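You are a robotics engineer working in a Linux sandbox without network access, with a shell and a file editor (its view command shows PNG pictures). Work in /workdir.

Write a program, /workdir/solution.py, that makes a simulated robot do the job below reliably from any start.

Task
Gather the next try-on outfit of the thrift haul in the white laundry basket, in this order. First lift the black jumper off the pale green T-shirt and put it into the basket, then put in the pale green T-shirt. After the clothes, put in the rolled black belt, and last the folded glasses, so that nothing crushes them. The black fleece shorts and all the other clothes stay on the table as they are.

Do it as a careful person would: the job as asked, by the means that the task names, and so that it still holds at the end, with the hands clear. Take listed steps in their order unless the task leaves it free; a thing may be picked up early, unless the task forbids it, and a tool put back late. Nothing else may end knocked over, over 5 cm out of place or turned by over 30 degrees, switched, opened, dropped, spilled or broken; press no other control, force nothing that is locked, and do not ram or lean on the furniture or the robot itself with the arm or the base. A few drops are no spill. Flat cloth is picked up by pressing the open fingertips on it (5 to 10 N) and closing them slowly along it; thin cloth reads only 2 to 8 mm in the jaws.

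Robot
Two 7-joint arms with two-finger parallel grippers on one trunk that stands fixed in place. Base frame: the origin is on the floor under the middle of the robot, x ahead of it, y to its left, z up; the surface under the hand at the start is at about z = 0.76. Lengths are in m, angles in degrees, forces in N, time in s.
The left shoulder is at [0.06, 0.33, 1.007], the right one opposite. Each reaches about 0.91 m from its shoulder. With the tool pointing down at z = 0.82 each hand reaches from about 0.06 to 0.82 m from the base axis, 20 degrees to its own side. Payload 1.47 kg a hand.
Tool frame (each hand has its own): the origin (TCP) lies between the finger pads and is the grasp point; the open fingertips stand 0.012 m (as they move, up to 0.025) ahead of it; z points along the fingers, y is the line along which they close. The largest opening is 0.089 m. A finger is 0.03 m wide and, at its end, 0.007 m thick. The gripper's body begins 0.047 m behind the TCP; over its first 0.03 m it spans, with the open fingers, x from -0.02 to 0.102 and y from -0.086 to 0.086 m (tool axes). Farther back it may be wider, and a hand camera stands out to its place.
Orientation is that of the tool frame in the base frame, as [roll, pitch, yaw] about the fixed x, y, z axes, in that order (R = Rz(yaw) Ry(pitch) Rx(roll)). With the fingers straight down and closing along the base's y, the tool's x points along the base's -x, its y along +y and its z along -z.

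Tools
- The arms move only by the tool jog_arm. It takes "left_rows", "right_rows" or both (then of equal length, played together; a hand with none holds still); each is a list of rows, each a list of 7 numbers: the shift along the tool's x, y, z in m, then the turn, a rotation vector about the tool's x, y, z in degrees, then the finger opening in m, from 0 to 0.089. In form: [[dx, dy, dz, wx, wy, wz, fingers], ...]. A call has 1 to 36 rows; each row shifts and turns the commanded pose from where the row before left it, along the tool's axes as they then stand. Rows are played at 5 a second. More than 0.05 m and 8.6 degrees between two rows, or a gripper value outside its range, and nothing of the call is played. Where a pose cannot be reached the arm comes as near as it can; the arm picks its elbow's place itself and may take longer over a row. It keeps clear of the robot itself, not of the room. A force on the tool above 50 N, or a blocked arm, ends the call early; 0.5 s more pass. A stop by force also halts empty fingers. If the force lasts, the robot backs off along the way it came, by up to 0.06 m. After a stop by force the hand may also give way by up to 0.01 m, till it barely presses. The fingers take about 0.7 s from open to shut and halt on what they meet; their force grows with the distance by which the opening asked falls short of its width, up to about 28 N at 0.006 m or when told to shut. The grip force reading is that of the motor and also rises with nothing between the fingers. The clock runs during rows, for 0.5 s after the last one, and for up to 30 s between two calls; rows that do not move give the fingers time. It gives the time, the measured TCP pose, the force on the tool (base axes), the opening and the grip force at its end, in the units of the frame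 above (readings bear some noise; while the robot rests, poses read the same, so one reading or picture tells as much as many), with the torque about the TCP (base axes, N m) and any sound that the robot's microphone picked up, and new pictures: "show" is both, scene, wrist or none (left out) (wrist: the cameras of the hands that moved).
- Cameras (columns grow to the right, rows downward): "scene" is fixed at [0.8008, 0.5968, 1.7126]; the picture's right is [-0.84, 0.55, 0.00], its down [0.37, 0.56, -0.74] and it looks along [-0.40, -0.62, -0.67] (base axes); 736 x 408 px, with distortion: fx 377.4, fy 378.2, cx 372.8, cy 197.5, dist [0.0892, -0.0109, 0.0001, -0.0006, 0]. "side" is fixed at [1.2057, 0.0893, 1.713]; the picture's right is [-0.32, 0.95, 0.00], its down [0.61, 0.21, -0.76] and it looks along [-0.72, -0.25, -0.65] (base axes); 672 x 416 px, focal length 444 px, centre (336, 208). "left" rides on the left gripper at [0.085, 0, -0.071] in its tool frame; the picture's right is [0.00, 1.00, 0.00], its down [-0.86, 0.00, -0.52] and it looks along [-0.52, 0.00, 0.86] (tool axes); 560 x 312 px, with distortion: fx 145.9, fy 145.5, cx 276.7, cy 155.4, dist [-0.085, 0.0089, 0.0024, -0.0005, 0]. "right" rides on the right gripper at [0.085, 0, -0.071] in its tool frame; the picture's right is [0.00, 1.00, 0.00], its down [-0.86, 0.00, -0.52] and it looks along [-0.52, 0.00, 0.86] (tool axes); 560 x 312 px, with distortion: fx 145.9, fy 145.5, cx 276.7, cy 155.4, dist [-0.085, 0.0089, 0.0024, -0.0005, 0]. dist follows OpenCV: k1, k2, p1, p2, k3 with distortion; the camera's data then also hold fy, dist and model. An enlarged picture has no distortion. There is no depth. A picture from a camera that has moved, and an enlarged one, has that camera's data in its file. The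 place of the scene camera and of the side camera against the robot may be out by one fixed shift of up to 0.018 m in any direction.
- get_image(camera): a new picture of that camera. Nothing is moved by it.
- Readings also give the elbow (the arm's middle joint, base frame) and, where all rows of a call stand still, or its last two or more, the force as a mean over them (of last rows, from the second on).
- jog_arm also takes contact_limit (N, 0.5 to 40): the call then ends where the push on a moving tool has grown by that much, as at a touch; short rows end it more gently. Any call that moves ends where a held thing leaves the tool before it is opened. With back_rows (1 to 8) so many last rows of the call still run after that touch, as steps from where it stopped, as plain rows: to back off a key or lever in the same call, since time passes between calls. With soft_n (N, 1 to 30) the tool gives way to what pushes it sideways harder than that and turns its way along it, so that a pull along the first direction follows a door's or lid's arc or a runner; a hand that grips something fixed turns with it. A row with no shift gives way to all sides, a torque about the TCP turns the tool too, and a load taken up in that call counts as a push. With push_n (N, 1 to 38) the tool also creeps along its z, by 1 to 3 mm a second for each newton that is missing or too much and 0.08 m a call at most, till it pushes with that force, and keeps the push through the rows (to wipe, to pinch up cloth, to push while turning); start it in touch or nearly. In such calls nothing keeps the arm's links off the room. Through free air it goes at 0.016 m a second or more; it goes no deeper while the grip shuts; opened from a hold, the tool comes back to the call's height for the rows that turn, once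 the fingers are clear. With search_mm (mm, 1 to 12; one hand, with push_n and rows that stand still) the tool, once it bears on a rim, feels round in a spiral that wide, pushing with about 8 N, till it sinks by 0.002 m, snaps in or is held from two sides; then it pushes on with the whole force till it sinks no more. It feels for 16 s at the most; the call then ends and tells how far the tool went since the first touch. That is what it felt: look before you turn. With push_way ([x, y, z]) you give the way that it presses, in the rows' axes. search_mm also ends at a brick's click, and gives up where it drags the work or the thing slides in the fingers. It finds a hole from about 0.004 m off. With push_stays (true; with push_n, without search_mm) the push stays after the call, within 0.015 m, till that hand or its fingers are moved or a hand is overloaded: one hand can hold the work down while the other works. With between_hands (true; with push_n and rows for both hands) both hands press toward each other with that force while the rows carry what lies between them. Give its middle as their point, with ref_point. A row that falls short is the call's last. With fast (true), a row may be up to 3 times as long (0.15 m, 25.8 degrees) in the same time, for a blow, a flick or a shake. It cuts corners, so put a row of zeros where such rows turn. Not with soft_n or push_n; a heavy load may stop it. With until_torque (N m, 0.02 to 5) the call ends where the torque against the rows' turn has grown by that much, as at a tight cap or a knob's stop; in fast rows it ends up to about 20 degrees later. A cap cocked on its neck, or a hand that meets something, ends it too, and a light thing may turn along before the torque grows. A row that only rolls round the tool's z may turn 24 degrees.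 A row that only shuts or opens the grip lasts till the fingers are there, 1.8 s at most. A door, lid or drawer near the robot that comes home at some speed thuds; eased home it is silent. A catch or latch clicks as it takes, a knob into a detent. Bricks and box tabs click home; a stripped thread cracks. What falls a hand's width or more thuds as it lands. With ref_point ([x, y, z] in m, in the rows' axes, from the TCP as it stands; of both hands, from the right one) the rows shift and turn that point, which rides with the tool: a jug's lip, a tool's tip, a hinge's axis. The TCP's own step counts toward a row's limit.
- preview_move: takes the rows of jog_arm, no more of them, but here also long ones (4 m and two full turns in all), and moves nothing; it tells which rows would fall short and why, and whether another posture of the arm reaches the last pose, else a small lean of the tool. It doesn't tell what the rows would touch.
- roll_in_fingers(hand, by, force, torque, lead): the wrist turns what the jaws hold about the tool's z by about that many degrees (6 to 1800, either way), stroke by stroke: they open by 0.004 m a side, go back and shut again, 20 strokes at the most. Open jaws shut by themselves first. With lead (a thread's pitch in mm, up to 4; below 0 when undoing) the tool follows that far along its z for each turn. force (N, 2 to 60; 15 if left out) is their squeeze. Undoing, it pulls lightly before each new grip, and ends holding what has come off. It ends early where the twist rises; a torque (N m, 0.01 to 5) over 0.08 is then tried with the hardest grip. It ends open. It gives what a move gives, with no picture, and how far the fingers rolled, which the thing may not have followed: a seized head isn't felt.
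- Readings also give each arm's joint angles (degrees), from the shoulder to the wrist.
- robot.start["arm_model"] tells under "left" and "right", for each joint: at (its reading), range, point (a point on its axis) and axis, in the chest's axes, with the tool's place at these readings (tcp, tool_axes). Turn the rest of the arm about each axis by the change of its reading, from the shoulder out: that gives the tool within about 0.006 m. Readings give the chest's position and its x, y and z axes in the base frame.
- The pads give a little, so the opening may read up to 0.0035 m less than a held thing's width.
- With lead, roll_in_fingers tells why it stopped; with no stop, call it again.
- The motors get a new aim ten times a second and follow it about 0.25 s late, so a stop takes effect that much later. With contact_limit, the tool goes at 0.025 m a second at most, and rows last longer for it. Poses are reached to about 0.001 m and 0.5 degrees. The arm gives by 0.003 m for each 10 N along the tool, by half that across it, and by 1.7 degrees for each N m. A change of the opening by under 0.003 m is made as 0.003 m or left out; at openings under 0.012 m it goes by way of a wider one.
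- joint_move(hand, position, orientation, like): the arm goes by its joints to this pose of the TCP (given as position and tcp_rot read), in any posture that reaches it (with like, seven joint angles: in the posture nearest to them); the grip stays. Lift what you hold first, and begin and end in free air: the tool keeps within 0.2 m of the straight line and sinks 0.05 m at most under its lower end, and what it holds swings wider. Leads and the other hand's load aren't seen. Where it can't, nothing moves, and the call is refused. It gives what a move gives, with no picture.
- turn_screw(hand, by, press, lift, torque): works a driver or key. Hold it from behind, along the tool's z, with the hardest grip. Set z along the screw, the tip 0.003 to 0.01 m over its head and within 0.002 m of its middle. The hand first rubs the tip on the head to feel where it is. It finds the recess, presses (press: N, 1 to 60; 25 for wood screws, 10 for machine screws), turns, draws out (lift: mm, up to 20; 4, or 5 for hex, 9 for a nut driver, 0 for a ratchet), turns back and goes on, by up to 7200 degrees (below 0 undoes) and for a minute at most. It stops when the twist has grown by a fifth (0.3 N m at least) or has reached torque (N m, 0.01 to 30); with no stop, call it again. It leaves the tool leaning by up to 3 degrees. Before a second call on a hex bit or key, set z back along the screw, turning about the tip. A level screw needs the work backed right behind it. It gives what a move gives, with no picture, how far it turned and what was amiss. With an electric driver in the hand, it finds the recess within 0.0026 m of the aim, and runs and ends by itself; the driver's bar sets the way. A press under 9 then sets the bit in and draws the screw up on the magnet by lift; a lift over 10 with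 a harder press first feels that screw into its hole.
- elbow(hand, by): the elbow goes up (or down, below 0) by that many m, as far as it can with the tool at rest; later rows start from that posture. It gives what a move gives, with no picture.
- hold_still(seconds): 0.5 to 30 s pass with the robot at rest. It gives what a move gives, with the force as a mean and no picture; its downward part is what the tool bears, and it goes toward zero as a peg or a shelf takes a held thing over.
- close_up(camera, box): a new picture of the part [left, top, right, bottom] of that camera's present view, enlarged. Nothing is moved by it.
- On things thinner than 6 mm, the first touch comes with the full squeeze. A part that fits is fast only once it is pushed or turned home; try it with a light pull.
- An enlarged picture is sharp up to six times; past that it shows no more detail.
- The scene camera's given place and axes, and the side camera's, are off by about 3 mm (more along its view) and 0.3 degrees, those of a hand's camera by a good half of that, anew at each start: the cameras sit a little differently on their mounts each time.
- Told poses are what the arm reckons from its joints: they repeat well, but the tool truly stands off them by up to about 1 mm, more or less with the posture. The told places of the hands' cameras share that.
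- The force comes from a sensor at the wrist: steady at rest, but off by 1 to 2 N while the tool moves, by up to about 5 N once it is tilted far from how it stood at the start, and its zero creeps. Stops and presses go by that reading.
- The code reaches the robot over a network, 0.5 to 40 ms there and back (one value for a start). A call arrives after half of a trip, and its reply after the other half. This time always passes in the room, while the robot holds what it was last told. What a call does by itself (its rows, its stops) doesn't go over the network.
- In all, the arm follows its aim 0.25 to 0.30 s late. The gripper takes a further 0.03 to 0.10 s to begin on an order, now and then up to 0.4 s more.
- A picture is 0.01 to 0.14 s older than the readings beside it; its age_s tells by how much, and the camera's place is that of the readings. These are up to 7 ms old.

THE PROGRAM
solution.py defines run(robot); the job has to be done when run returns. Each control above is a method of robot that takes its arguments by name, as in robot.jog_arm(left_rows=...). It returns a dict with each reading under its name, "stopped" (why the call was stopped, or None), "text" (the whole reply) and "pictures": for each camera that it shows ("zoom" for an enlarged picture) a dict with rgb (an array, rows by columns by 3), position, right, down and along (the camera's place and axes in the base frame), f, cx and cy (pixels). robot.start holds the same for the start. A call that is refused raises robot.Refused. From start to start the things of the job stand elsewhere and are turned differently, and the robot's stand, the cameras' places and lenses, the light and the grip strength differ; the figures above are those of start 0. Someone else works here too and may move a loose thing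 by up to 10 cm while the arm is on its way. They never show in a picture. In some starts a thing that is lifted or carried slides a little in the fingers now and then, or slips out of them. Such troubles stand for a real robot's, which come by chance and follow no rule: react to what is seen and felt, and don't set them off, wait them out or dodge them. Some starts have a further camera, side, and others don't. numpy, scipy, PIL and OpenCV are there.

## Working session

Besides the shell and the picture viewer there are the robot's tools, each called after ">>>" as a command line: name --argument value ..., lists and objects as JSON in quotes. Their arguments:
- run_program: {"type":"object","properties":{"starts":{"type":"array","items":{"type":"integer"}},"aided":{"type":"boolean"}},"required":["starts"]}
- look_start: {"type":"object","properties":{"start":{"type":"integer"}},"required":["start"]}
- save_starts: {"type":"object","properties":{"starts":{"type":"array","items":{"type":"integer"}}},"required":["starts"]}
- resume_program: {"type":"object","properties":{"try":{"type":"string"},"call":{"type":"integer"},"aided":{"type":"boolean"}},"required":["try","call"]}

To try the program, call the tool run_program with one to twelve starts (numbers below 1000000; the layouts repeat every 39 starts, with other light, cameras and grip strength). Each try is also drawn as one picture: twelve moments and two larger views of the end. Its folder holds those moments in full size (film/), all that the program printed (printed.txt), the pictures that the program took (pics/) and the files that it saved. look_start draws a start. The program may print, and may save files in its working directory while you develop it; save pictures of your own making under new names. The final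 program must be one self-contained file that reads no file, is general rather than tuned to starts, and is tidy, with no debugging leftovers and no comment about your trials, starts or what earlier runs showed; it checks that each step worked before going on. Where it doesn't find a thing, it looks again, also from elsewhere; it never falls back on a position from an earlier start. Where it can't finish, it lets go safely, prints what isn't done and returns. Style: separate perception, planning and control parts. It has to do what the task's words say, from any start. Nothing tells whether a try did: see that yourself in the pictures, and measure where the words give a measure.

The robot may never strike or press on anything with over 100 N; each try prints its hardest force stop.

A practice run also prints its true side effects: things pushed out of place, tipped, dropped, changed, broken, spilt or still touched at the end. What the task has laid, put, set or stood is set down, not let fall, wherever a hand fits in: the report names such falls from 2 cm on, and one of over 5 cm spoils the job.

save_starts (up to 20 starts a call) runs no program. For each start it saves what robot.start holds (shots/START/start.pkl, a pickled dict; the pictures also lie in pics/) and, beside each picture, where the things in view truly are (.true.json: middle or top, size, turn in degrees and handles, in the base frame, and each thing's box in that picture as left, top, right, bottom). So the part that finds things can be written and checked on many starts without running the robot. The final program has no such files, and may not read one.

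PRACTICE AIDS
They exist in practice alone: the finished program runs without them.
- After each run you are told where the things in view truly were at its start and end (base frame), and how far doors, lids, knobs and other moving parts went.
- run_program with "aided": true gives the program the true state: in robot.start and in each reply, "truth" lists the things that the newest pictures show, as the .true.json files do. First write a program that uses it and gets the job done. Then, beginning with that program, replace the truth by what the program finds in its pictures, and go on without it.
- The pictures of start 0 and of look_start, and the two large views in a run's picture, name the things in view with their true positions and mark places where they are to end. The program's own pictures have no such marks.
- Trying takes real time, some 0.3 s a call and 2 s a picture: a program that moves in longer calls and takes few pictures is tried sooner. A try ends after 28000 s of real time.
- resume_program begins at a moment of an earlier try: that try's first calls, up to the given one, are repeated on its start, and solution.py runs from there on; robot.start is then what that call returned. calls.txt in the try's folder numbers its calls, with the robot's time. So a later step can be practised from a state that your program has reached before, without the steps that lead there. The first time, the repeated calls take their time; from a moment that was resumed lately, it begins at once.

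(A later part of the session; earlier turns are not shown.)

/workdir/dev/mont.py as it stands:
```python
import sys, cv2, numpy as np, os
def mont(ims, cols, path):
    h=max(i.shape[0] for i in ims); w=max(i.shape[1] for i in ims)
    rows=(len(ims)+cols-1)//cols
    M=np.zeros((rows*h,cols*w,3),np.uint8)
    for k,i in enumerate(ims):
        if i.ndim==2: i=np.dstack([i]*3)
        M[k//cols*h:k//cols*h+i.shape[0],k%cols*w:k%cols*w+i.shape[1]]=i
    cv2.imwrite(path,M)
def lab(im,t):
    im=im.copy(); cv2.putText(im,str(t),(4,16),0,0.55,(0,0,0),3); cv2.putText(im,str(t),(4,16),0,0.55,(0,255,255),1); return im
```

```bash
cd /workdir && for d in runs/027_start*; do echo "== $d: calls $(wc -l < $d/calls.txt) hold_still $(grep -c hold_still $d/calls.txt)"; cat $d/printed.txt | head -20; done; ls runs/027_start112; head -20 runs/027_start112/calls.txt
```

```text
== runs/027_start112: calls 257 hold_still 9
All four things are in the basket.
== runs/027_start113: calls 187 hold_still 6
All four things are in the basket.
== runs/027_start114: calls 168 hold_still 4
All four things are in the basket.
== runs/027_start115: calls 174 hold_still 4
All four things are in the basket.
== runs/027_start116: calls 226 hold_still 8
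All four things are in the basket.
== runs/027_start117: calls 183 hold_still 6
All four things are in the basket.
== runs/027_start118: calls 134 hold_still 4
All four things are in the basket.
== runs/027_start119: calls 230 hold_still 8
All four things are in the basket.
== runs/027_start120: calls 167 hold_still 5
All four things are in the basket.
== runs/027_start121: calls 152 hold_still 5
All four things are in the basket.
== runs/027_start122: calls 156 hold_still 5
All four things are in the basket.
== runs/027_start123: calls 186 hold_still 5
All four things are in the basket.
calls.txt
film
film.png
pics
printed.txt
solution.py
1 4.2 s joint_move
2 7.5 s joint_move
3 8.4 s jog_arm
4 8.4 s get_image
5 8.5 s get_image
6 8.5 s get_image
7 8.5 s get_image
8 12.3 s joint_move
9 13.7 s joint_move
10 13.8 s get_image
11 15.9 s jog_arm
12 19.1 s jog_arm
13 24.3 s jog_arm
14 26.3 s jog_arm
15 29.8 s jog_arm
16 32.0 s jog_arm
17 32.0 s get_image
18 32.1 s get_image
19 32.1 s get_image
20 32.2 s get_image
```

```bash
cd /workdir && sed -n 1,700p solution.py
```

```text
"""Gather a jumper, a T-shirt, a rolled belt and folded glasses in a laundry basket.

Parts: geometry and models, perception, planning, control, and the job itself.
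Lengths are in m, forces in N and angles in degrees, all in the robot's base frame.
"""
import itertools
from dataclasses import astuple, dataclass, replace

import cv2
import numpy as np
from scipy import ndimage, optimize
from scipy.spatial.transform import Rotation

HANDS = ("left", "right")
OTHER = {"left": "right", "right": "left"}
OWN_SIDE = {"left": 1.0, "right": -1.0}
UP = np.array([0.0, 0.0, 1.0])
TABLE_Z = 0.76
WIDE_OPEN = 0.089


# ---------------------------------------------------------------------------
# Geometry and models
# ---------------------------------------------------------------------------

def turn_z(angle):
    c, s = np.cos(np.radians(angle)), np.sin(np.radians(angle))
    return np.array([[c, -s, 0.0], [s, c, 0.0], [0.0, 0.0, 1.0]])


def turn_y(angle):
    c, s = np.cos(np.radians(angle)), np.sin(np.radians(angle))
    return np.array([[c, 0.0, s], [0.0, 1.0, 0.0], [-s, 0.0, c]])


def heading(angle):
    """Level unit vector(s) at that angle from the base's x."""
    angle = np.radians(angle)
    return np.stack([np.cos(angle), np.sin(angle)], axis=-1)


def bearing(vector):
    return float(np.degrees(np.arctan2(vector[1], vector[0])))


def wrapped(angle, period=360.0):
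    return (angle + period / 2) % period - period / 2


def at_height(xy, z):
    xy = np.asarray(xy, float)[..., :2]
    return np.concatenate([xy, np.broadcast_to(np.asarray(z, float)[..., None], xy.shape[:-1] + (1,))], axis=-1)


def distance(a, b):
    """Level distance between two points."""
    return float(np.hypot(a[0] - b[0], a[1] - b[1]))


@dataclass
class Stance:
    """A pose with the elbow up: the fingers lean away from the shoulder, and roll is the last joint's angle."""

    point: np.ndarray
    lean: float = 0.0
    roll: float = 0.0


class ArmModel:
    """Kinematics of one arm, and spheres that cover its links and its gripper."""

    LONGEST = 0.638        # shoulder to wrist, a little short of a straight elbow
    WELL_BENT = 0.612      # shoulder to wrist, with the elbow clearly bent
    SHORTEST = 0.165       # shoulder to wrist, a little short of a folded elbow
    LEAST_BEND = 42.0      # the elbow's reading, a little short of straight
    TOOL_LENGTH = 0.247    # wrist to TCP, along the fingers
    WRIST_OFFSET = 0.076   # wrist to TCP, across the fingers

    def __init__(self, hand, start):
        model = start["arm_model"][hand]
        origin, axes = np.array(start["chest position"]), np.array(start["chest axes"])
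        self.hand = hand
        self.at = np.array(model["at"])
        self.range = np.array(model["range"])
        self.points = origin + np.array(model["point"]) @ axes
        self.axes = np.array(model["axis"]) @ axes
        self.axes /= np.linalg.norm(self.axes, axis=1, keepdims=True)
        self.tcp = origin + np.array(model["tcp"]) @ axes
        self.tool = Rotation.from_matrix((np.array(model["tool_axes"]) @ axes).T).as_matrix()
        self.shoulder = self.points[0]
        self._cross = np.array([np.cross(np.eye(3), axis) for axis in self.axes])
        self._cover()

    def _cover(self):
        p, a = self.points, -OWN_SIDE[self.hand] * self.axes
        upper = (p[2] - p[1]) / np.linalg.norm(p[2] - p[1])
        fore = a[4] * np.sign(a[4] @ (p[4] - p[3]))
        wrist_top = self.tcp - self.TOOL_LENGTH * self.tool[:, 2]

        def tool(x, y, z):
            return self.tcp + self.tool @ [x, y, z]

        chains = [
            (1, 0.048, [p[1], p[1] + 0.075 * a[1], p[1] + 0.075 * a[1] + 0.10 * upper, p[1] + 0.12 * upper]),
            (2, 0.046, [p[1] + 0.13 * upper, p[1] + 0.21 * upper, p[3], p[3] - 0.03 * a[3]]),
            (3, 0.046, [p[3] - 0.03 * a[3], p[3] - 0.075 * a[3], p[4] - 0.26 * fore - 0.05 * a[3],
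                        p[4] - 0.24 * fore]),
            (4, 0.040, [p[4] - 0.23 * fore, p[4] - 0.15 * fore, p[4] - 0.08 * fore - 0.05 * a[5],
                        p[4] - 0.05 * a[5], p[4] + 0.01 * a[5]]),
            (5, 0.042, [p[4], wrist_top, tool(0, 0, -0.16)]),
            (6, 0.045, [tool(0, 0, -0.16), tool(0, 0, -0.10)]),
            (6, 0.025, [tool(0, -0.062, -0.065), tool(0, 0.062, -0.065)]),
            (6, 0.030, [tool(-0.025, 0, -0.09), tool(0.075, 0, -0.085)]),
            (6, 0.016, [tool(0, -0.05, -0.03), tool(0, -0.045, 0.0)]),
            (6, 0.016, [tool(0, 0.05, -0.03), tool(0, 0.045, 0.0)]),
        ]
        spheres = []
        for link, radius, chain in chains:
            for first, last in zip(chain, chain[1:]):
                count = int(np.linalg.norm(last - first) / 0.025) + 2
                spheres += [(link, radius, centre) for centre in np.linspace(first, last, count)]
        self.sphere_link, self.sphere_radius, self._centres = (np.array(column) for column in zip(*spheres))

    def _links(self, joints):
        """Rotation and shift of every link from the model's posture, for rows of joint angles."""
        change = np.radians(np.atleast_2d(joints) - self.at)[..., None, None]
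        own = np.eye(3) + np.sin(change) * self._cross + (1 - np.cos(change)) * (self._cross @ self._cross)
        own_shift = self.points - np.einsum("njab,jb->nja", own, self.points)
        turns, shifts = own.copy(), own_shift.copy()
        for j in range(1, 7):
            turns[:, j] = turns[:, j - 1] @ own[:, j]
            shifts[:, j] = shifts[:, j - 1] + np.einsum("nab,nb->na", turns[:, j - 1], own_shift[:, j])
        return turns, shifts

    def spheres(self, joints):
        turns, shifts = self._links(joints)
        link = self.sphere_link
        return np.einsum("nsab,sb->nsa", turns[:, link], self._centres) + shifts[:, link]

    def forward(self, joints):
        """TCP and tool axes for rows of joint angles."""
        turns, shifts = self._links(joints)
        return turns[:, 6] @ self.tcp + shifts[:, 6], turns[:, 6] @ self.tool

    def solve(self, joints, points, tools):
        """Joint angles near the given rows that bring the tool to these poses; NaN where there are none."""
        joints = np.array(joints, float)
        for _ in range(14):
            (turns, shifts), (tcp, tool) = self._links(joints), self.forward(joints)
            axes = np.einsum("njab,jb->nja", turns, self.axes)
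            levers = tcp[:, None] - np.einsum("njab,jb->nja", turns, self.points) - shifts
            miss = np.hstack([points - tcp, Rotation.from_matrix(tools @ tool.transpose(0, 2, 1)).as_rotvec()])
            inverse = np.linalg.pinv(np.concatenate([np.cross(axes, levers), axes], axis=-1))
            step = np.degrees(np.einsum("nej,ne->nj", inverse, miss))
            joints += step / np.maximum(np.abs(step).max(axis=1, keepdims=True) / 10, 1)
        good = (np.linalg.norm(miss, axis=1) < 0.002) & (joints[:, 3] > self.LEAST_BEND) & self._allows(joints)
        return np.where(good[:, None], joints, np.nan)

    def _allows(self, joints):
        return np.all((joints > self.range[:, 0] + 3) & (joints < self.range[:, 1] - 3), axis=-1)

    def polar(self, points):
        """Bearing, level distance and height of points, seen from the shoulder."""
        offset = np.asarray(points, float) - self.shoulder
        return (np.degrees(np.arctan2(offset[..., 1], offset[..., 0])),
                np.hypot(offset[..., 0], offset[..., 1]), offset[..., 2])

    def wrist(self, points, lean):
        """Place of the wrist in the arm's upright plane, with the fingers leaning outward by lean."""
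        _, out, up = self.polar(points)
        s, c = np.sin(np.radians(lean)), np.cos(np.radians(lean))
        return (out - self.TOOL_LENGTH * s - self.WRIST_OFFSET * c,
                up + self.TOOL_LENGTH * c - self.WRIST_OFFSET * s)

    def fitting_lean(self, points, wish=0.0):
        """The lean nearest to the wish at which the elbow is neither stretched nor folded shut."""
        _, out, up = self.polar(points)
        far, tool = np.hypot(out, up), np.hypot(self.TOOL_LENGTH, self.WRIST_OFFSET)
        in_line = np.degrees(np.arctan2(out, -up) - np.arctan2(self.WRIST_OFFSET, self.TOOL_LENGTH))

        def swing(span):
            return np.degrees(np.arccos(np.clip((far ** 2 + tool ** 2 - span ** 2) / (2 * far * tool), -1, 1)))

        return np.clip(wish, in_line - swing(self.LONGEST), in_line - swing(self.SHORTEST))

    def ceiling(self, points):
        """The greatest height that the TCP reaches above points."""
        reach = self.LONGEST + np.hypot(self.TOOL_LENGTH, self.WRIST_OFFSET) - 0.003
        return self.shoulder[2] + np.sqrt(np.maximum(reach ** 2 - self.polar(points)[1] ** 2, 0))

    def place(self, angle, out, z):
        """The point at a bearing and a level distance from the shoulder, at height z."""
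        return at_height(self.shoulder[:2] + np.asarray(out)[..., None] * heading(angle), z)

    def stance(self, point, lean=0.0, roll=0.0):
        point = np.asarray(point, float)
        return Stance(point, float(self.fitting_lean(point, lean)), float(roll))

    def shifted(self, stance, offset):
        """A stance moved by an offset, with the jaws' bearing unchanged."""
        point = stance.point + offset
        swung = self.polar(point)[0] - self.polar(stance.point)[0]
        return self.stance(point, stance.lean, stance.roll - OWN_SIDE[self.hand] * swung)

    def drawn_in(self, stance):
        """The same stance, or one a little nearer the shoulder if the elbow would be almost straight."""
        out, up = self.wrist(stance.point, stance.lean)
        excess = 1 - self.WELL_BENT / np.hypot(out, up)
        if excess <= 0:
            return stance
        angle, far, _ = self.polar(stance.point)
        return Stance(self.place(angle, far - excess * out, stance.point[2] - excess * up), stance.lean, stance.roll)

    def sweep(self, first, last, step=0.04, turn=7.0):
        """Points, leans and rolls of the way round the shoulder from one stance to another."""
        ends = np.array([[*self.polar(s.point)[:2], s.point[2], s.lean, s.roll] for s in (first, last)])
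        fine = np.linspace(ends[0], ends[1], 200)
        points = self.place(*fine[:, :3].T)
        leans = self.fitting_lean(points, fine[:, 3])
        turning = np.hypot(np.abs(np.diff(fine[:, 0])) + np.abs(np.diff(fine[:, 4])), np.diff(leans))
        effort = np.maximum(np.linalg.norm(np.diff(points, axis=0), axis=1) / step, turning / turn)
        effort = np.concatenate([[0.0], np.cumsum(effort + 1e-9)])
        marks = np.linspace(0, effort[-1], int(np.ceil(effort[-1])) + 1)[1:]
        table = np.column_stack([points, leans, fine[:, 4]])
        table = np.column_stack([np.interp(marks, effort, column) for column in table.T])
        return table[:, :3], table[:, 3], table[:, 4]

    def upright_joints(self, points, lean, roll):
        """Joint angles of the elbow-up posture; NaN where the pose is out of reach."""
        out, up = self.wrist(points, lean)
        upper, fore = np.hypot(0.293, 0.0525), np.hypot(0.3425, 0.0775)
        upper_set, fore_set = np.degrees(np.arctan2(0.0525, 0.293)), np.degrees(np.arctan2(0.0775, 0.3425))
        cosine = (out ** 2 + up ** 2 - upper ** 2 - fore ** 2) / (2 * upper * fore)
        bend = np.arccos(np.where(np.abs(cosine) < 1, cosine, np.nan))
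        pitch = np.arctan2(out, up) - np.arctan2(fore * np.sin(bend), upper + fore * np.cos(bend))
        second, fourth = np.degrees(pitch) - upper_set, np.degrees(bend) + upper_set + fore_set
        first = -OWN_SIDE[self.hand] * self.polar(points)[0]
        joints = np.stack(np.broadcast_arrays(first, second, 0.0, fourth, 0.0, 180 - second - fourth - lean, roll), -1)
        return np.where(self._allows(joints)[..., None], joints, np.nan)

    def orientation(self, point, lean, roll):
        """Tool axes of the elbow-up posture; at roll 0 the camera is on the side away from the shoulder."""
        spin = OWN_SIDE[self.hand] * (roll + 180.0)
        return turn_z(self.polar(point)[0]) @ turn_y(-lean) @ turn_z(spin) @ np.diag([-1.0, 1.0, -1.0])

    def roll_for(self, point, closing):
        """The roll at which the tool's y has that bearing."""
        return wrapped(OWN_SIDE[self.hand] * (closing - 90.0 - self.polar(point)[0]) - 180.0)


@dataclass
class Basket:
    """The laundry basket: a tapered tub with rounded corners and a flat rim."""

    centre: np.ndarray
    yaw: float

    RIM_Z = TABLE_Z + 0.27
    FLOOR_Z = TABLE_Z + 0.007
    RIM = (0.290, 0.195, 0.100)      # half length, half width, corner radius
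    MOUTH = (0.268, 0.173, 0.078)
    FLOOR = (0.230, 0.135, 0.070)

    def to_base(self, local):
        return np.asarray(local) @ turn_z(self.yaw)[:2, :2].T + self.centre

    def to_local(self, points):
        return (np.asarray(points, float)[..., :2] - self.centre) @ turn_z(self.yaw)[:2, :2]

    def outside(self, points, shape):
        """Level distance of points beyond a rounded rectangle round the basket's middle; negative within."""
        half_length, half_width, radius = shape
        local = np.abs(self.to_local(points))
        x, y = local[..., 0] - half_length + radius, local[..., 1] - half_width + radius
        return np.hypot(np.maximum(x, 0), np.maximum(y, 0)) + np.minimum(np.maximum(x, y), 0) - radius

    def outline(self, shape):
        """Points round such a rectangle, about 0.01 m apart, with the bearings of their outward normals."""
        half_length, half_width, radius = shape
        corners = np.array([[1, 1], [-1, 1], [-1, -1], [1, -1]]) * [half_length - radius, half_width - radius]
        centres, normals = [], []
        for i, corner in enumerate(corners):
            straight = np.linspace(corner, corners[(i + 1) % 4], 19 if i % 2 else 38, endpoint=False)
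            centres += [corner] * 14 + list(straight)
            normals += list(np.linspace(90 * i, 90 * i + 90, 14, endpoint=False)) + [90 * i + 90] * len(straight)
        return self.to_base(np.array(centres) + radius * heading(normals)), np.array(normals) + self.yaw

    def screens(self, eye, points):
        """Whether the basket stands between an eye and low points."""
        screened = np.zeros(points.shape[:-1], bool)
        for share in (0.1, 0.4, 0.7, 1.0):
            z = self.FLOOR_Z + share * (self.RIM_Z - self.FLOOR_Z)
            crossing = points + (eye - points) * np.clip((z - points[..., 2:]) / (eye[2] - points[..., 2:]), 0, 1)
            screened |= self.outside(crossing, np.add(self.FLOOR, share * np.subtract(self.RIM, self.FLOOR))) < 0.008
        return screened

    def gap(self, points):
        """Distance of points from the basket's walls and rim."""
        z = points[..., 2]
        share = np.clip((z - self.FLOOR_Z) / (self.RIM_Z - self.FLOOR_Z), 0, 1)
        wall_shape = [low + share * (high - low) for low, high in zip(self.FLOOR, self.MOUTH)]
        wall = np.hypot(self.outside(points, wall_shape), np.maximum(z - self.RIM_Z, 0))
< truncated lines 303-410 >
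... centre, half, z, pitch):
        steps = np.arange(-int(half / pitch), int(half / pitch) + 1) * pitch
        self.pitch = pitch
        self.xy = np.stack(np.meshgrid(steps + centre[0], steps + centre[1], indexing="ij"), axis=-1)
        self.rgb, self.seen = views[0].sample(at_height(self.xy, z))
        for view in views[1:]:
            rgb, seen = view.sample(at_height(self.xy, z))
            self.rgb[seen] = rgb[seen]
            self.seen |= seen

    def smooth(self, image, length):
        return cv2.GaussianBlur(np.asarray(image, np.float32), (0, 0), length / self.pitch)

    def logs(self, blur, grain=6.0):
        """Logarithms of red, green and blue: in them, light and colour cast are plain offsets."""
        return np.moveaxis(np.log(self.smooth(self.rgb, blur) + grain), -1, 0)

    def inset(self, mask):
        """How far each cell lies within a mask."""
        return cv2.distanceTransform(np.asarray(mask, np.uint8), cv2.DIST_L2, 5) * self.pitch

    def opened(self, mask, radius):
        return cv2.morphologyEx(mask.astype(np.uint8), cv2.MORPH_OPEN, disc(radius / self.pitch)) > 0

    def closed(self, mask, radius):
        return cv2.morphologyEx(mask.astype(np.uint8), cv2.MORPH_CLOSE, disc(radius / self.pitch)) > 0

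    def area(self, mask):
        return float(np.count_nonzero(mask)) * self.pitch ** 2

    def patches(self, mask, least):
        """The connected parts of a mask with at least that area, the largest first."""
        labels, count = ndimage.label(mask)
        sizes = np.bincount(labels.ravel(), minlength=count + 1)[1:] * self.pitch ** 2
        return [labels == i + 1 for i in np.argsort(-sizes) if sizes[i] >= least]

    def at(self, image, xy):
        """Values of an image on this grid at base points."""
        cells = np.moveaxis((np.asarray(xy, float) - self.xy[0, 0]) / self.pitch, -1, 0)
        values = ndimage.map_coordinates(np.asarray(image, np.float32), cells.reshape(2, -1), order=1)
        return values.reshape(cells.shape[1:])

    def offsets(self, half):
        """Base offsets of the cells of a square kernel."""
        steps = np.arange(-int(half / self.pitch), int(half / self.pitch) + 1) * self.pitch
        return np.stack(np.meshgrid(steps, steps, indexing="ij"), axis=-1)

    def peak(self, score):
        cell = np.unravel_index(np.argmax(score), score.shape)
        return self.xy[cell], float(score[cell])


# -- the basket ---------------------------------------------------------------

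def edge_field(chart, blur, faint=5.0):
    """Edges as vectors of their doubled bearing, no longer than 1, so that light and dark sides count alike."""
    logs = chart.logs(blur)
    along_x, along_y = (gradient / chart.pitch for gradient in np.gradient(logs, axis=(1, 2)))
    field = np.stack([(along_x ** 2 - along_y ** 2).mean(0), (2 * along_x * along_y).mean(0)])
    return field / (np.hypot(*field) + faint ** 2) * (chart.inset(chart.seen) > 3 * blur)


def rim_points(basket):
    """Points along both edges of the rim, with the doubled bearings of their normals."""
    points, normals = (np.concatenate(part) for part in zip(basket.outline(Basket.RIM), basket.outline(Basket.MOUTH)))
    return points, heading(2 * normals).T


def search_basket(views, near, span):
    """The poses within span of a place at which the rim lies best on the edges of all views."""
    charts = [Map([view], near, span + 0.36, Basket.RIM_Z, 0.005) for view in views]
    chart = charts[0]
    field = sum(np.array([each.smooth(part, 0.004 if view.on_hand else 0.008) for part in edge_field(each, 0.004)])
                for view, each in zip(views, charts))
    allowed = np.abs(chart.xy - near[:2]).max(axis=-1) <= span
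    middle, found = int(0.35 / chart.pitch), []
    for yaw in np.arange(0.0, 180.0, 3.0):
        points, normals = rim_points(Basket(np.zeros(2), yaw))
        cells = tuple(np.round(points / chart.pitch).astype(int).T + middle)
        score = 0.0
        for part, weights in zip(field, normals):
            kernel = np.zeros((2 * middle + 1,) * 2, np.float32)
            np.add.at(kernel, cells, weights)
            score = score + cv2.filter2D(part, -1, kernel, borderType=cv2.BORDER_CONSTANT)
        centre, value = chart.peak(np.where(allowed, score, -np.inf))
        found.append((value, Basket(centre, yaw)))
    return [basket for _, basket in sorted(found, key=lambda each: -each[0])[:4]]


def find_basket(views, near, span):
    """The basket, and how well its rim fits from 0 to 1; the last fit prefers the hands' cameras, which are exact."""
    guesses = search_basket(views, near, span)
    charts = [Map([view], guesses[0].centre, 0.45, Basket.RIM_Z, 0.003)
              for view in [view for view in views if view.on_hand] or views]
    fields = [edge_field(chart, 0.003) for chart in charts]
    field = np.array([charts[0].smooth(part, 0.002) for part in sum(fields)])

    def misfit(pose):
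        points, normals = rim_points(Basket(pose[:2], pose[2]))
        return -np.mean(sum(charts[0].at(part, points) * weights for part, weights in zip(field, normals)))

    simplex = np.vstack([np.zeros(3), np.diag([0.008, 0.008, 2.0])])
    best = min((optimize.minimize(misfit, pose, method="Nelder-Mead",
                                  options={"initial_simplex": pose + simplex, "xatol": 1e-3, "fatol": 1e-3})
                for pose in np.array([[*guess.centre, guess.yaw] for guess in guesses])), key=lambda fit: fit.fun)
    basket = Basket(best.x[:2], float(best.x[2]))
    seen = sum(chart.at(chart.seen, rim_points(basket)[0]).mean() for chart in charts)
    return basket, float(-best.fun / max(seen, 0.7))


class BasketWatch:
    """Follows the basket with the fixed cameras. They are off by a steady shift, so they tell just how it has moved."""

    GOOD_FIT = 0.52

    def __init__(self, basket, views):
        self.origin = basket
        fits = {camera: find_basket([view], basket.centre, 0.06) for camera, view in views.items() if not view.on_hand}
        self.seen_as = {camera: seen for camera, (seen, fit) in fits.items() if fit > self.GOOD_FIT}

    def place(self, camera, view, near):
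        """Where the basket stands by that camera's view; None if too much of it is hidden."""
        (seen, fit), before = find_basket([view], near, 0.15), self.seen_as[camera]
        if fit < self.GOOD_FIT:
            return None
        return Basket(self.origin.centre + seen.centre - before.centre,
                      self.origin.yaw + wrapped(seen.yaw - before.yaw, 180.0))


# -- the clothes --------------------------------------------------------------

class Colours:
    """A map sorted by colour. Colours are taken against the table's own, which undoes light and colour cast."""

    def __init__(self, view, centre, half, z, pitch=0.004):
        self.chart = chart = Map([view], centre, half, z, pitch)
        red, green, blue = chart.logs(0.003) - self.table_logs(view)[:, None, None]
        light, over_red, over_blue = (red + green + blue) / 3, green - red, green - blue
        self.black = chart.seen & (light < -1.0)
        self.green = (chart.seen & (light > -0.9) & (over_red > 0.06) & (over_blue < 0.5)
                      & (over_red + 0.6 * over_blue > 0.115))
        self.bare = chart.seen & (light > -0.7) & (np.abs(over_red) < 0.15) & (np.abs(over_blue) < 0.25) & ~self.green

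    @staticmethod
    def table_logs(view):
        """The prevailing light colour in front of the robot."""
        chart = Map([view], (0.58, -0.08), 0.40, TABLE_Z, 0.008)
        logs = chart.logs(0.004)[:, chart.seen] if chart.seen.any() else np.log(view.rgb.reshape(-1, 3).T + 6.0)
        logs = logs[:, logs.mean(axis=0) >= np.percentile(logs.mean(axis=0), 45)]
        return np.median(logs - logs.mean(axis=0), axis=1) + np.median(logs.mean(axis=0))


def pinches_on(chart, cloth, middle, z, margin=0.045):
    """Places well within a piece of cloth, the nearer its middle the better; the jaws close across its length."""
    inset = chart.inset(cloth)
    spread = np.cov(chart.xy[cloth].T)
    across = bearing(np.linalg.eigh(spread)[1][:, 0])
    sparse = np.zeros_like(cloth)
    sparse[::4, ::4] = True
    chosen = sparse & (inset >= min(margin, 0.7 * inset.max()))
    costs = (np.linalg.norm(chart.xy[chosen] - middle, axis=1) / 0.05) ** 2
    order = np.argsort(costs)[:70]
    return [Pinch(at_height(xy, z), across, cost) for xy, cost in zip(chart.xy[chosen][order], costs[order])]


class Pile:
    """Finds the two garments on the table, and tells the jumper from the other black clothes."""

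    CENTRE, HALF = (0.62, 0.0), 0.62

    def __init__(self):
        self.others = None       # the other black clothes, as the first look showed them
        self.place = None        # where the jumper lay on the T-shirt
        self.outline = None      # points round the part of the table that the two covered
        self.touched = False

    def forget_if_untouched(self):
        if not self.touched:
            self.others = None

    def _sort(self, view, basket):
        colours = Colours(view, self.CENTRE, self.HALF, TABLE_Z + 0.03)
        chart = colours.chart
        on_table = (chart.xy[..., 0] > 0.22) & ~basket.screens(view.position, at_height(chart.xy, TABLE_Z + 0.03))
        return chart, chart.opened(colours.black & on_table, 0.02), chart.opened(colours.green & on_table, 0.007)

    def jumper(self, view, basket):
        chart, black, green = self._sort(view, basket)
        if self.others is None:
            return self._first_look(chart, black, green)
        cloth = chart.patches(chart.opened(black & ~self.others, 0.046), 0.02)
        cloth = [patch for patch in cloth if chart.xy[patch][:, 0].mean() > 0.3]
        if not cloth:
            return []
        return pinches_on(chart, cloth[0], chart.xy[cloth[0]].mean(axis=0), TABLE_Z + 0.04)

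    def _first_look(self, chart, black, green):
        """The jumper is the black cloth by the green; the rest of the black reaches away to one side of it."""
        black = chart.opened(black, 0.046)
        beside_black = chart.inset(~black) < 0.03
        strips = [patch for patch in chart.patches(green, 0.001) if (patch & beside_black).any()]
        if not strips:
            return []
        from_green = chart.inset(~strips[0])
        heaps = [patch for patch in chart.patches(black, 0.04) if from_green[patch].min() < 0.03]
        if not heaps:
            return []
        heap = heaps[0]
        middle = chart.xy[heap & (from_green < 0.19)].mean(axis=0)
        along = np.linalg.eigh(np.cov(chart.xy[heap].T))[1][:, 1]
        along *= np.sign(along @ (chart.xy[heap].mean(axis=0) - chart.xy[strips[0]].mean(axis=0)))
        beyond = (chart.xy - middle) @ along
        if chart.seen[np.linalg.norm(chart.xy - middle, axis=-1) < 0.16].mean() < 0.95:
            return []
        self.place = middle
        self.others = (beyond > 0.085) & (chart.inset(~heap) < 0.06)
        self.outline = chart.xy[(heap & (beyond < 0.085)) | strips[0]][::7]
        return [pinch for pinch in pinches_on(chart, heap, middle, TABLE_Z + 0.04, 0.07)
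                if (pinch.point[:2] - middle) @ along < 0.025]

    def t_shirt(self, view, basket):
        chart, _, green = self._sort(view, basket)
        cloth = chart.patches(chart.opened(chart.closed(green, 0.012), 0.015), 0.008)
        if not cloth:
            return []
        return pinches_on(chart, cloth[0], chart.xy[cloth[0]].mean(axis=0), TABLE_Z + 0.015)

    def t_shirt_gone(self, views, basket):
        """Whether the table shows bare where the T-shirt lay, and no camera shows the T-shirt there."""
        bare, green = [0.0], [0.0]
        for view in views:
            colours = Colours(view, self.place, 0.08, TABLE_Z + 0.015)
            visible = ~basket.screens(view.position, at_height(colours.chart.xy, TABLE_Z))
            bare.append(np.mean(colours.bare & visible))
            green.append(np.mean(colours.green))
        return max(bare) > 0.8 and max(green) < 0.1


def covers(view, point, colour):
    """Whether cloth of that colour lies all round a point, as far as the view shows it."""
    colours = Colours(view, point, 0.028, point[2])
    seen = colours.chart.seen
    return seen.mean() < 0.3 or getattr(colours, colour)[seen].mean() > 0.7


def free_places(view, thing, known_table, basket):
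    """Places with bare table all round them once a thing is lifted, between points known to be on the table."""
    colours = Colours(view, Pile.CENTRE, Pile.HALF, TABLE_Z)
    chart = colours.chart
    bare = colours.bare | (np.linalg.norm(chart.xy - thing.xy, axis=-1) < 0.09)
    corners = np.vstack([thing.xy, known_table, basket.outline(Basket.FLOOR)[0]])
    table = np.zeros(chart.seen.shape, np.uint8)
    cells = ((corners - chart.xy[0, 0]) / chart.pitch)[:, ::-1].astype(np.int32)
    cv2.fillConvexPoly(table, cv2.convexHull(np.ascontiguousarray(cells)), 1)
    room = (chart.inset(bare) > 0.085) & (chart.inset(table) > 0.05) & (basket.outside(chart.xy, Basket.RIM) > 0.1)
    return chart.xy[::5, ::5][room[::5, ::5]]


def cloth_in_basket(view, basket, colour):
    """The area of one colour that shows within the basket, and pinches on what of it lies over the rim."""
    colours = Colours(view, basket.centre, 0.36, Basket.RIM_Z, 0.002)
    chart, cloth = colours.chart, getattr(colours, colour)
    within = chart.opened(cloth, 0.008) & (basket.outside(chart.xy, Basket.MOUTH) < 0)
    points, normals = basket.outline(np.mean([Basket.RIM, Basket.MOUTH], axis=0))
    covered = np.all([chart.at(cloth, points + step * heading(normals)) > 0.5 for step in (-0.006, 0.0, 0.006)], axis=0)
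    width = ndimage.uniform_filter1d(covered.astype(float), 9, mode="wrap")
    over = np.flatnonzero(covered & np.roll(covered, 1))
    return chart.area(within), [Pinch(at_height(points[i], Basket.RIM_Z + 0.005), normals[i] + 90.0,
                                      6 * (width.max() - width[i]), leeway=25.0) for i in over]


class Contents:
    """The outline of what lies in the basket."""

    def __init__(self, view, basket):
        z = Basket.FLOOR_Z + 0.04
        colours = Colours(view, basket.centre, 0.32, z)
        self.basket, self.chart = basket, colours.chart
        chart, eye = self.chart, view.position
        at_rim = chart.xy + (eye[:2] - chart.xy) * (Basket.RIM_Z - z) / (eye[2] - z)
        hidden = ~chart.seen | (basket.outside(at_rim, Basket.MOUTH) > 0)
        filled = chart.opened(colours.black | colours.green, 0.008) & (basket.outside(chart.xy, Basket.FLOOR) < 0.02)
        filled = chart.closed(filled | hidden, 0.012)
        self.depths = chart.inset(filled) - chart.inset(~filled)

    def depth(self, local):
        """How far points, given in the basket's own axes, lie within it; negative on the bare floor."""
        return self.chart.at(self.depths, self.basket.to_base(local))


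# -- the belt and the glasses -------------------------------------------------
```

```bash
cd /workdir && cat dev/m.py; ls runs/027_start112/film; ls runs/027_start112/pics | head -30; ls runs/027_start112/pics | wc -l; grep -n "hold_still" solution.py
```

```text
"""m.py DIR cols width names... -> out/a.png"""
import sys, os; sys.path.insert(0,'/workdir/dev')
from mont import *
import glob
d=sys.argv[1]; cols=int(sys.argv[2]); w=int(sys.argv[3])
if os.path.exists('/workdir/out/a.png'): os.remove('/workdir/out/a.png')
fs=[f for n in sys.argv[4:] for f in sorted(glob.glob(f'{d}/{n}*.png'))]
ims=[]
for f in fs:
    im=cv2.imread(f); ims.append(lab(cv2.resize(im,(w,int(w*im.shape[0]/im.shape[1])),interpolation=cv2.INTER_AREA),os.path.basename(f)[:-4]))
mont(ims,cols,'/workdir/out/a.png'); print(len(fs))
00_0s.png
01_30s.png
02_43s.png
03_80s.png
04_108s.png
05_124s.png
06_168s.png
07_199s.png
08_267s.png
09_353s.png
10_390s.png
11_418s.png
000_left.json
000_left.png
000_right.json
000_right.png
000_scene.json
000_scene.png
000_side.json
000_side.png
005_left.json
005_left.png
006_right.json
006_right.png
007_scene.json
007_scene.png
008_side.json
008_side.png
012_left.json
012_left.png
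022_left.json
022_left.png
023_right.json
023_right.png
024_scene.json
024_scene.png
025_side.json
025_side.png
026_scene.json
026_scene.png
032_scene.json
032_scene.png
156
1440:                self.rig.act("hold_still", seconds=0.8)
```

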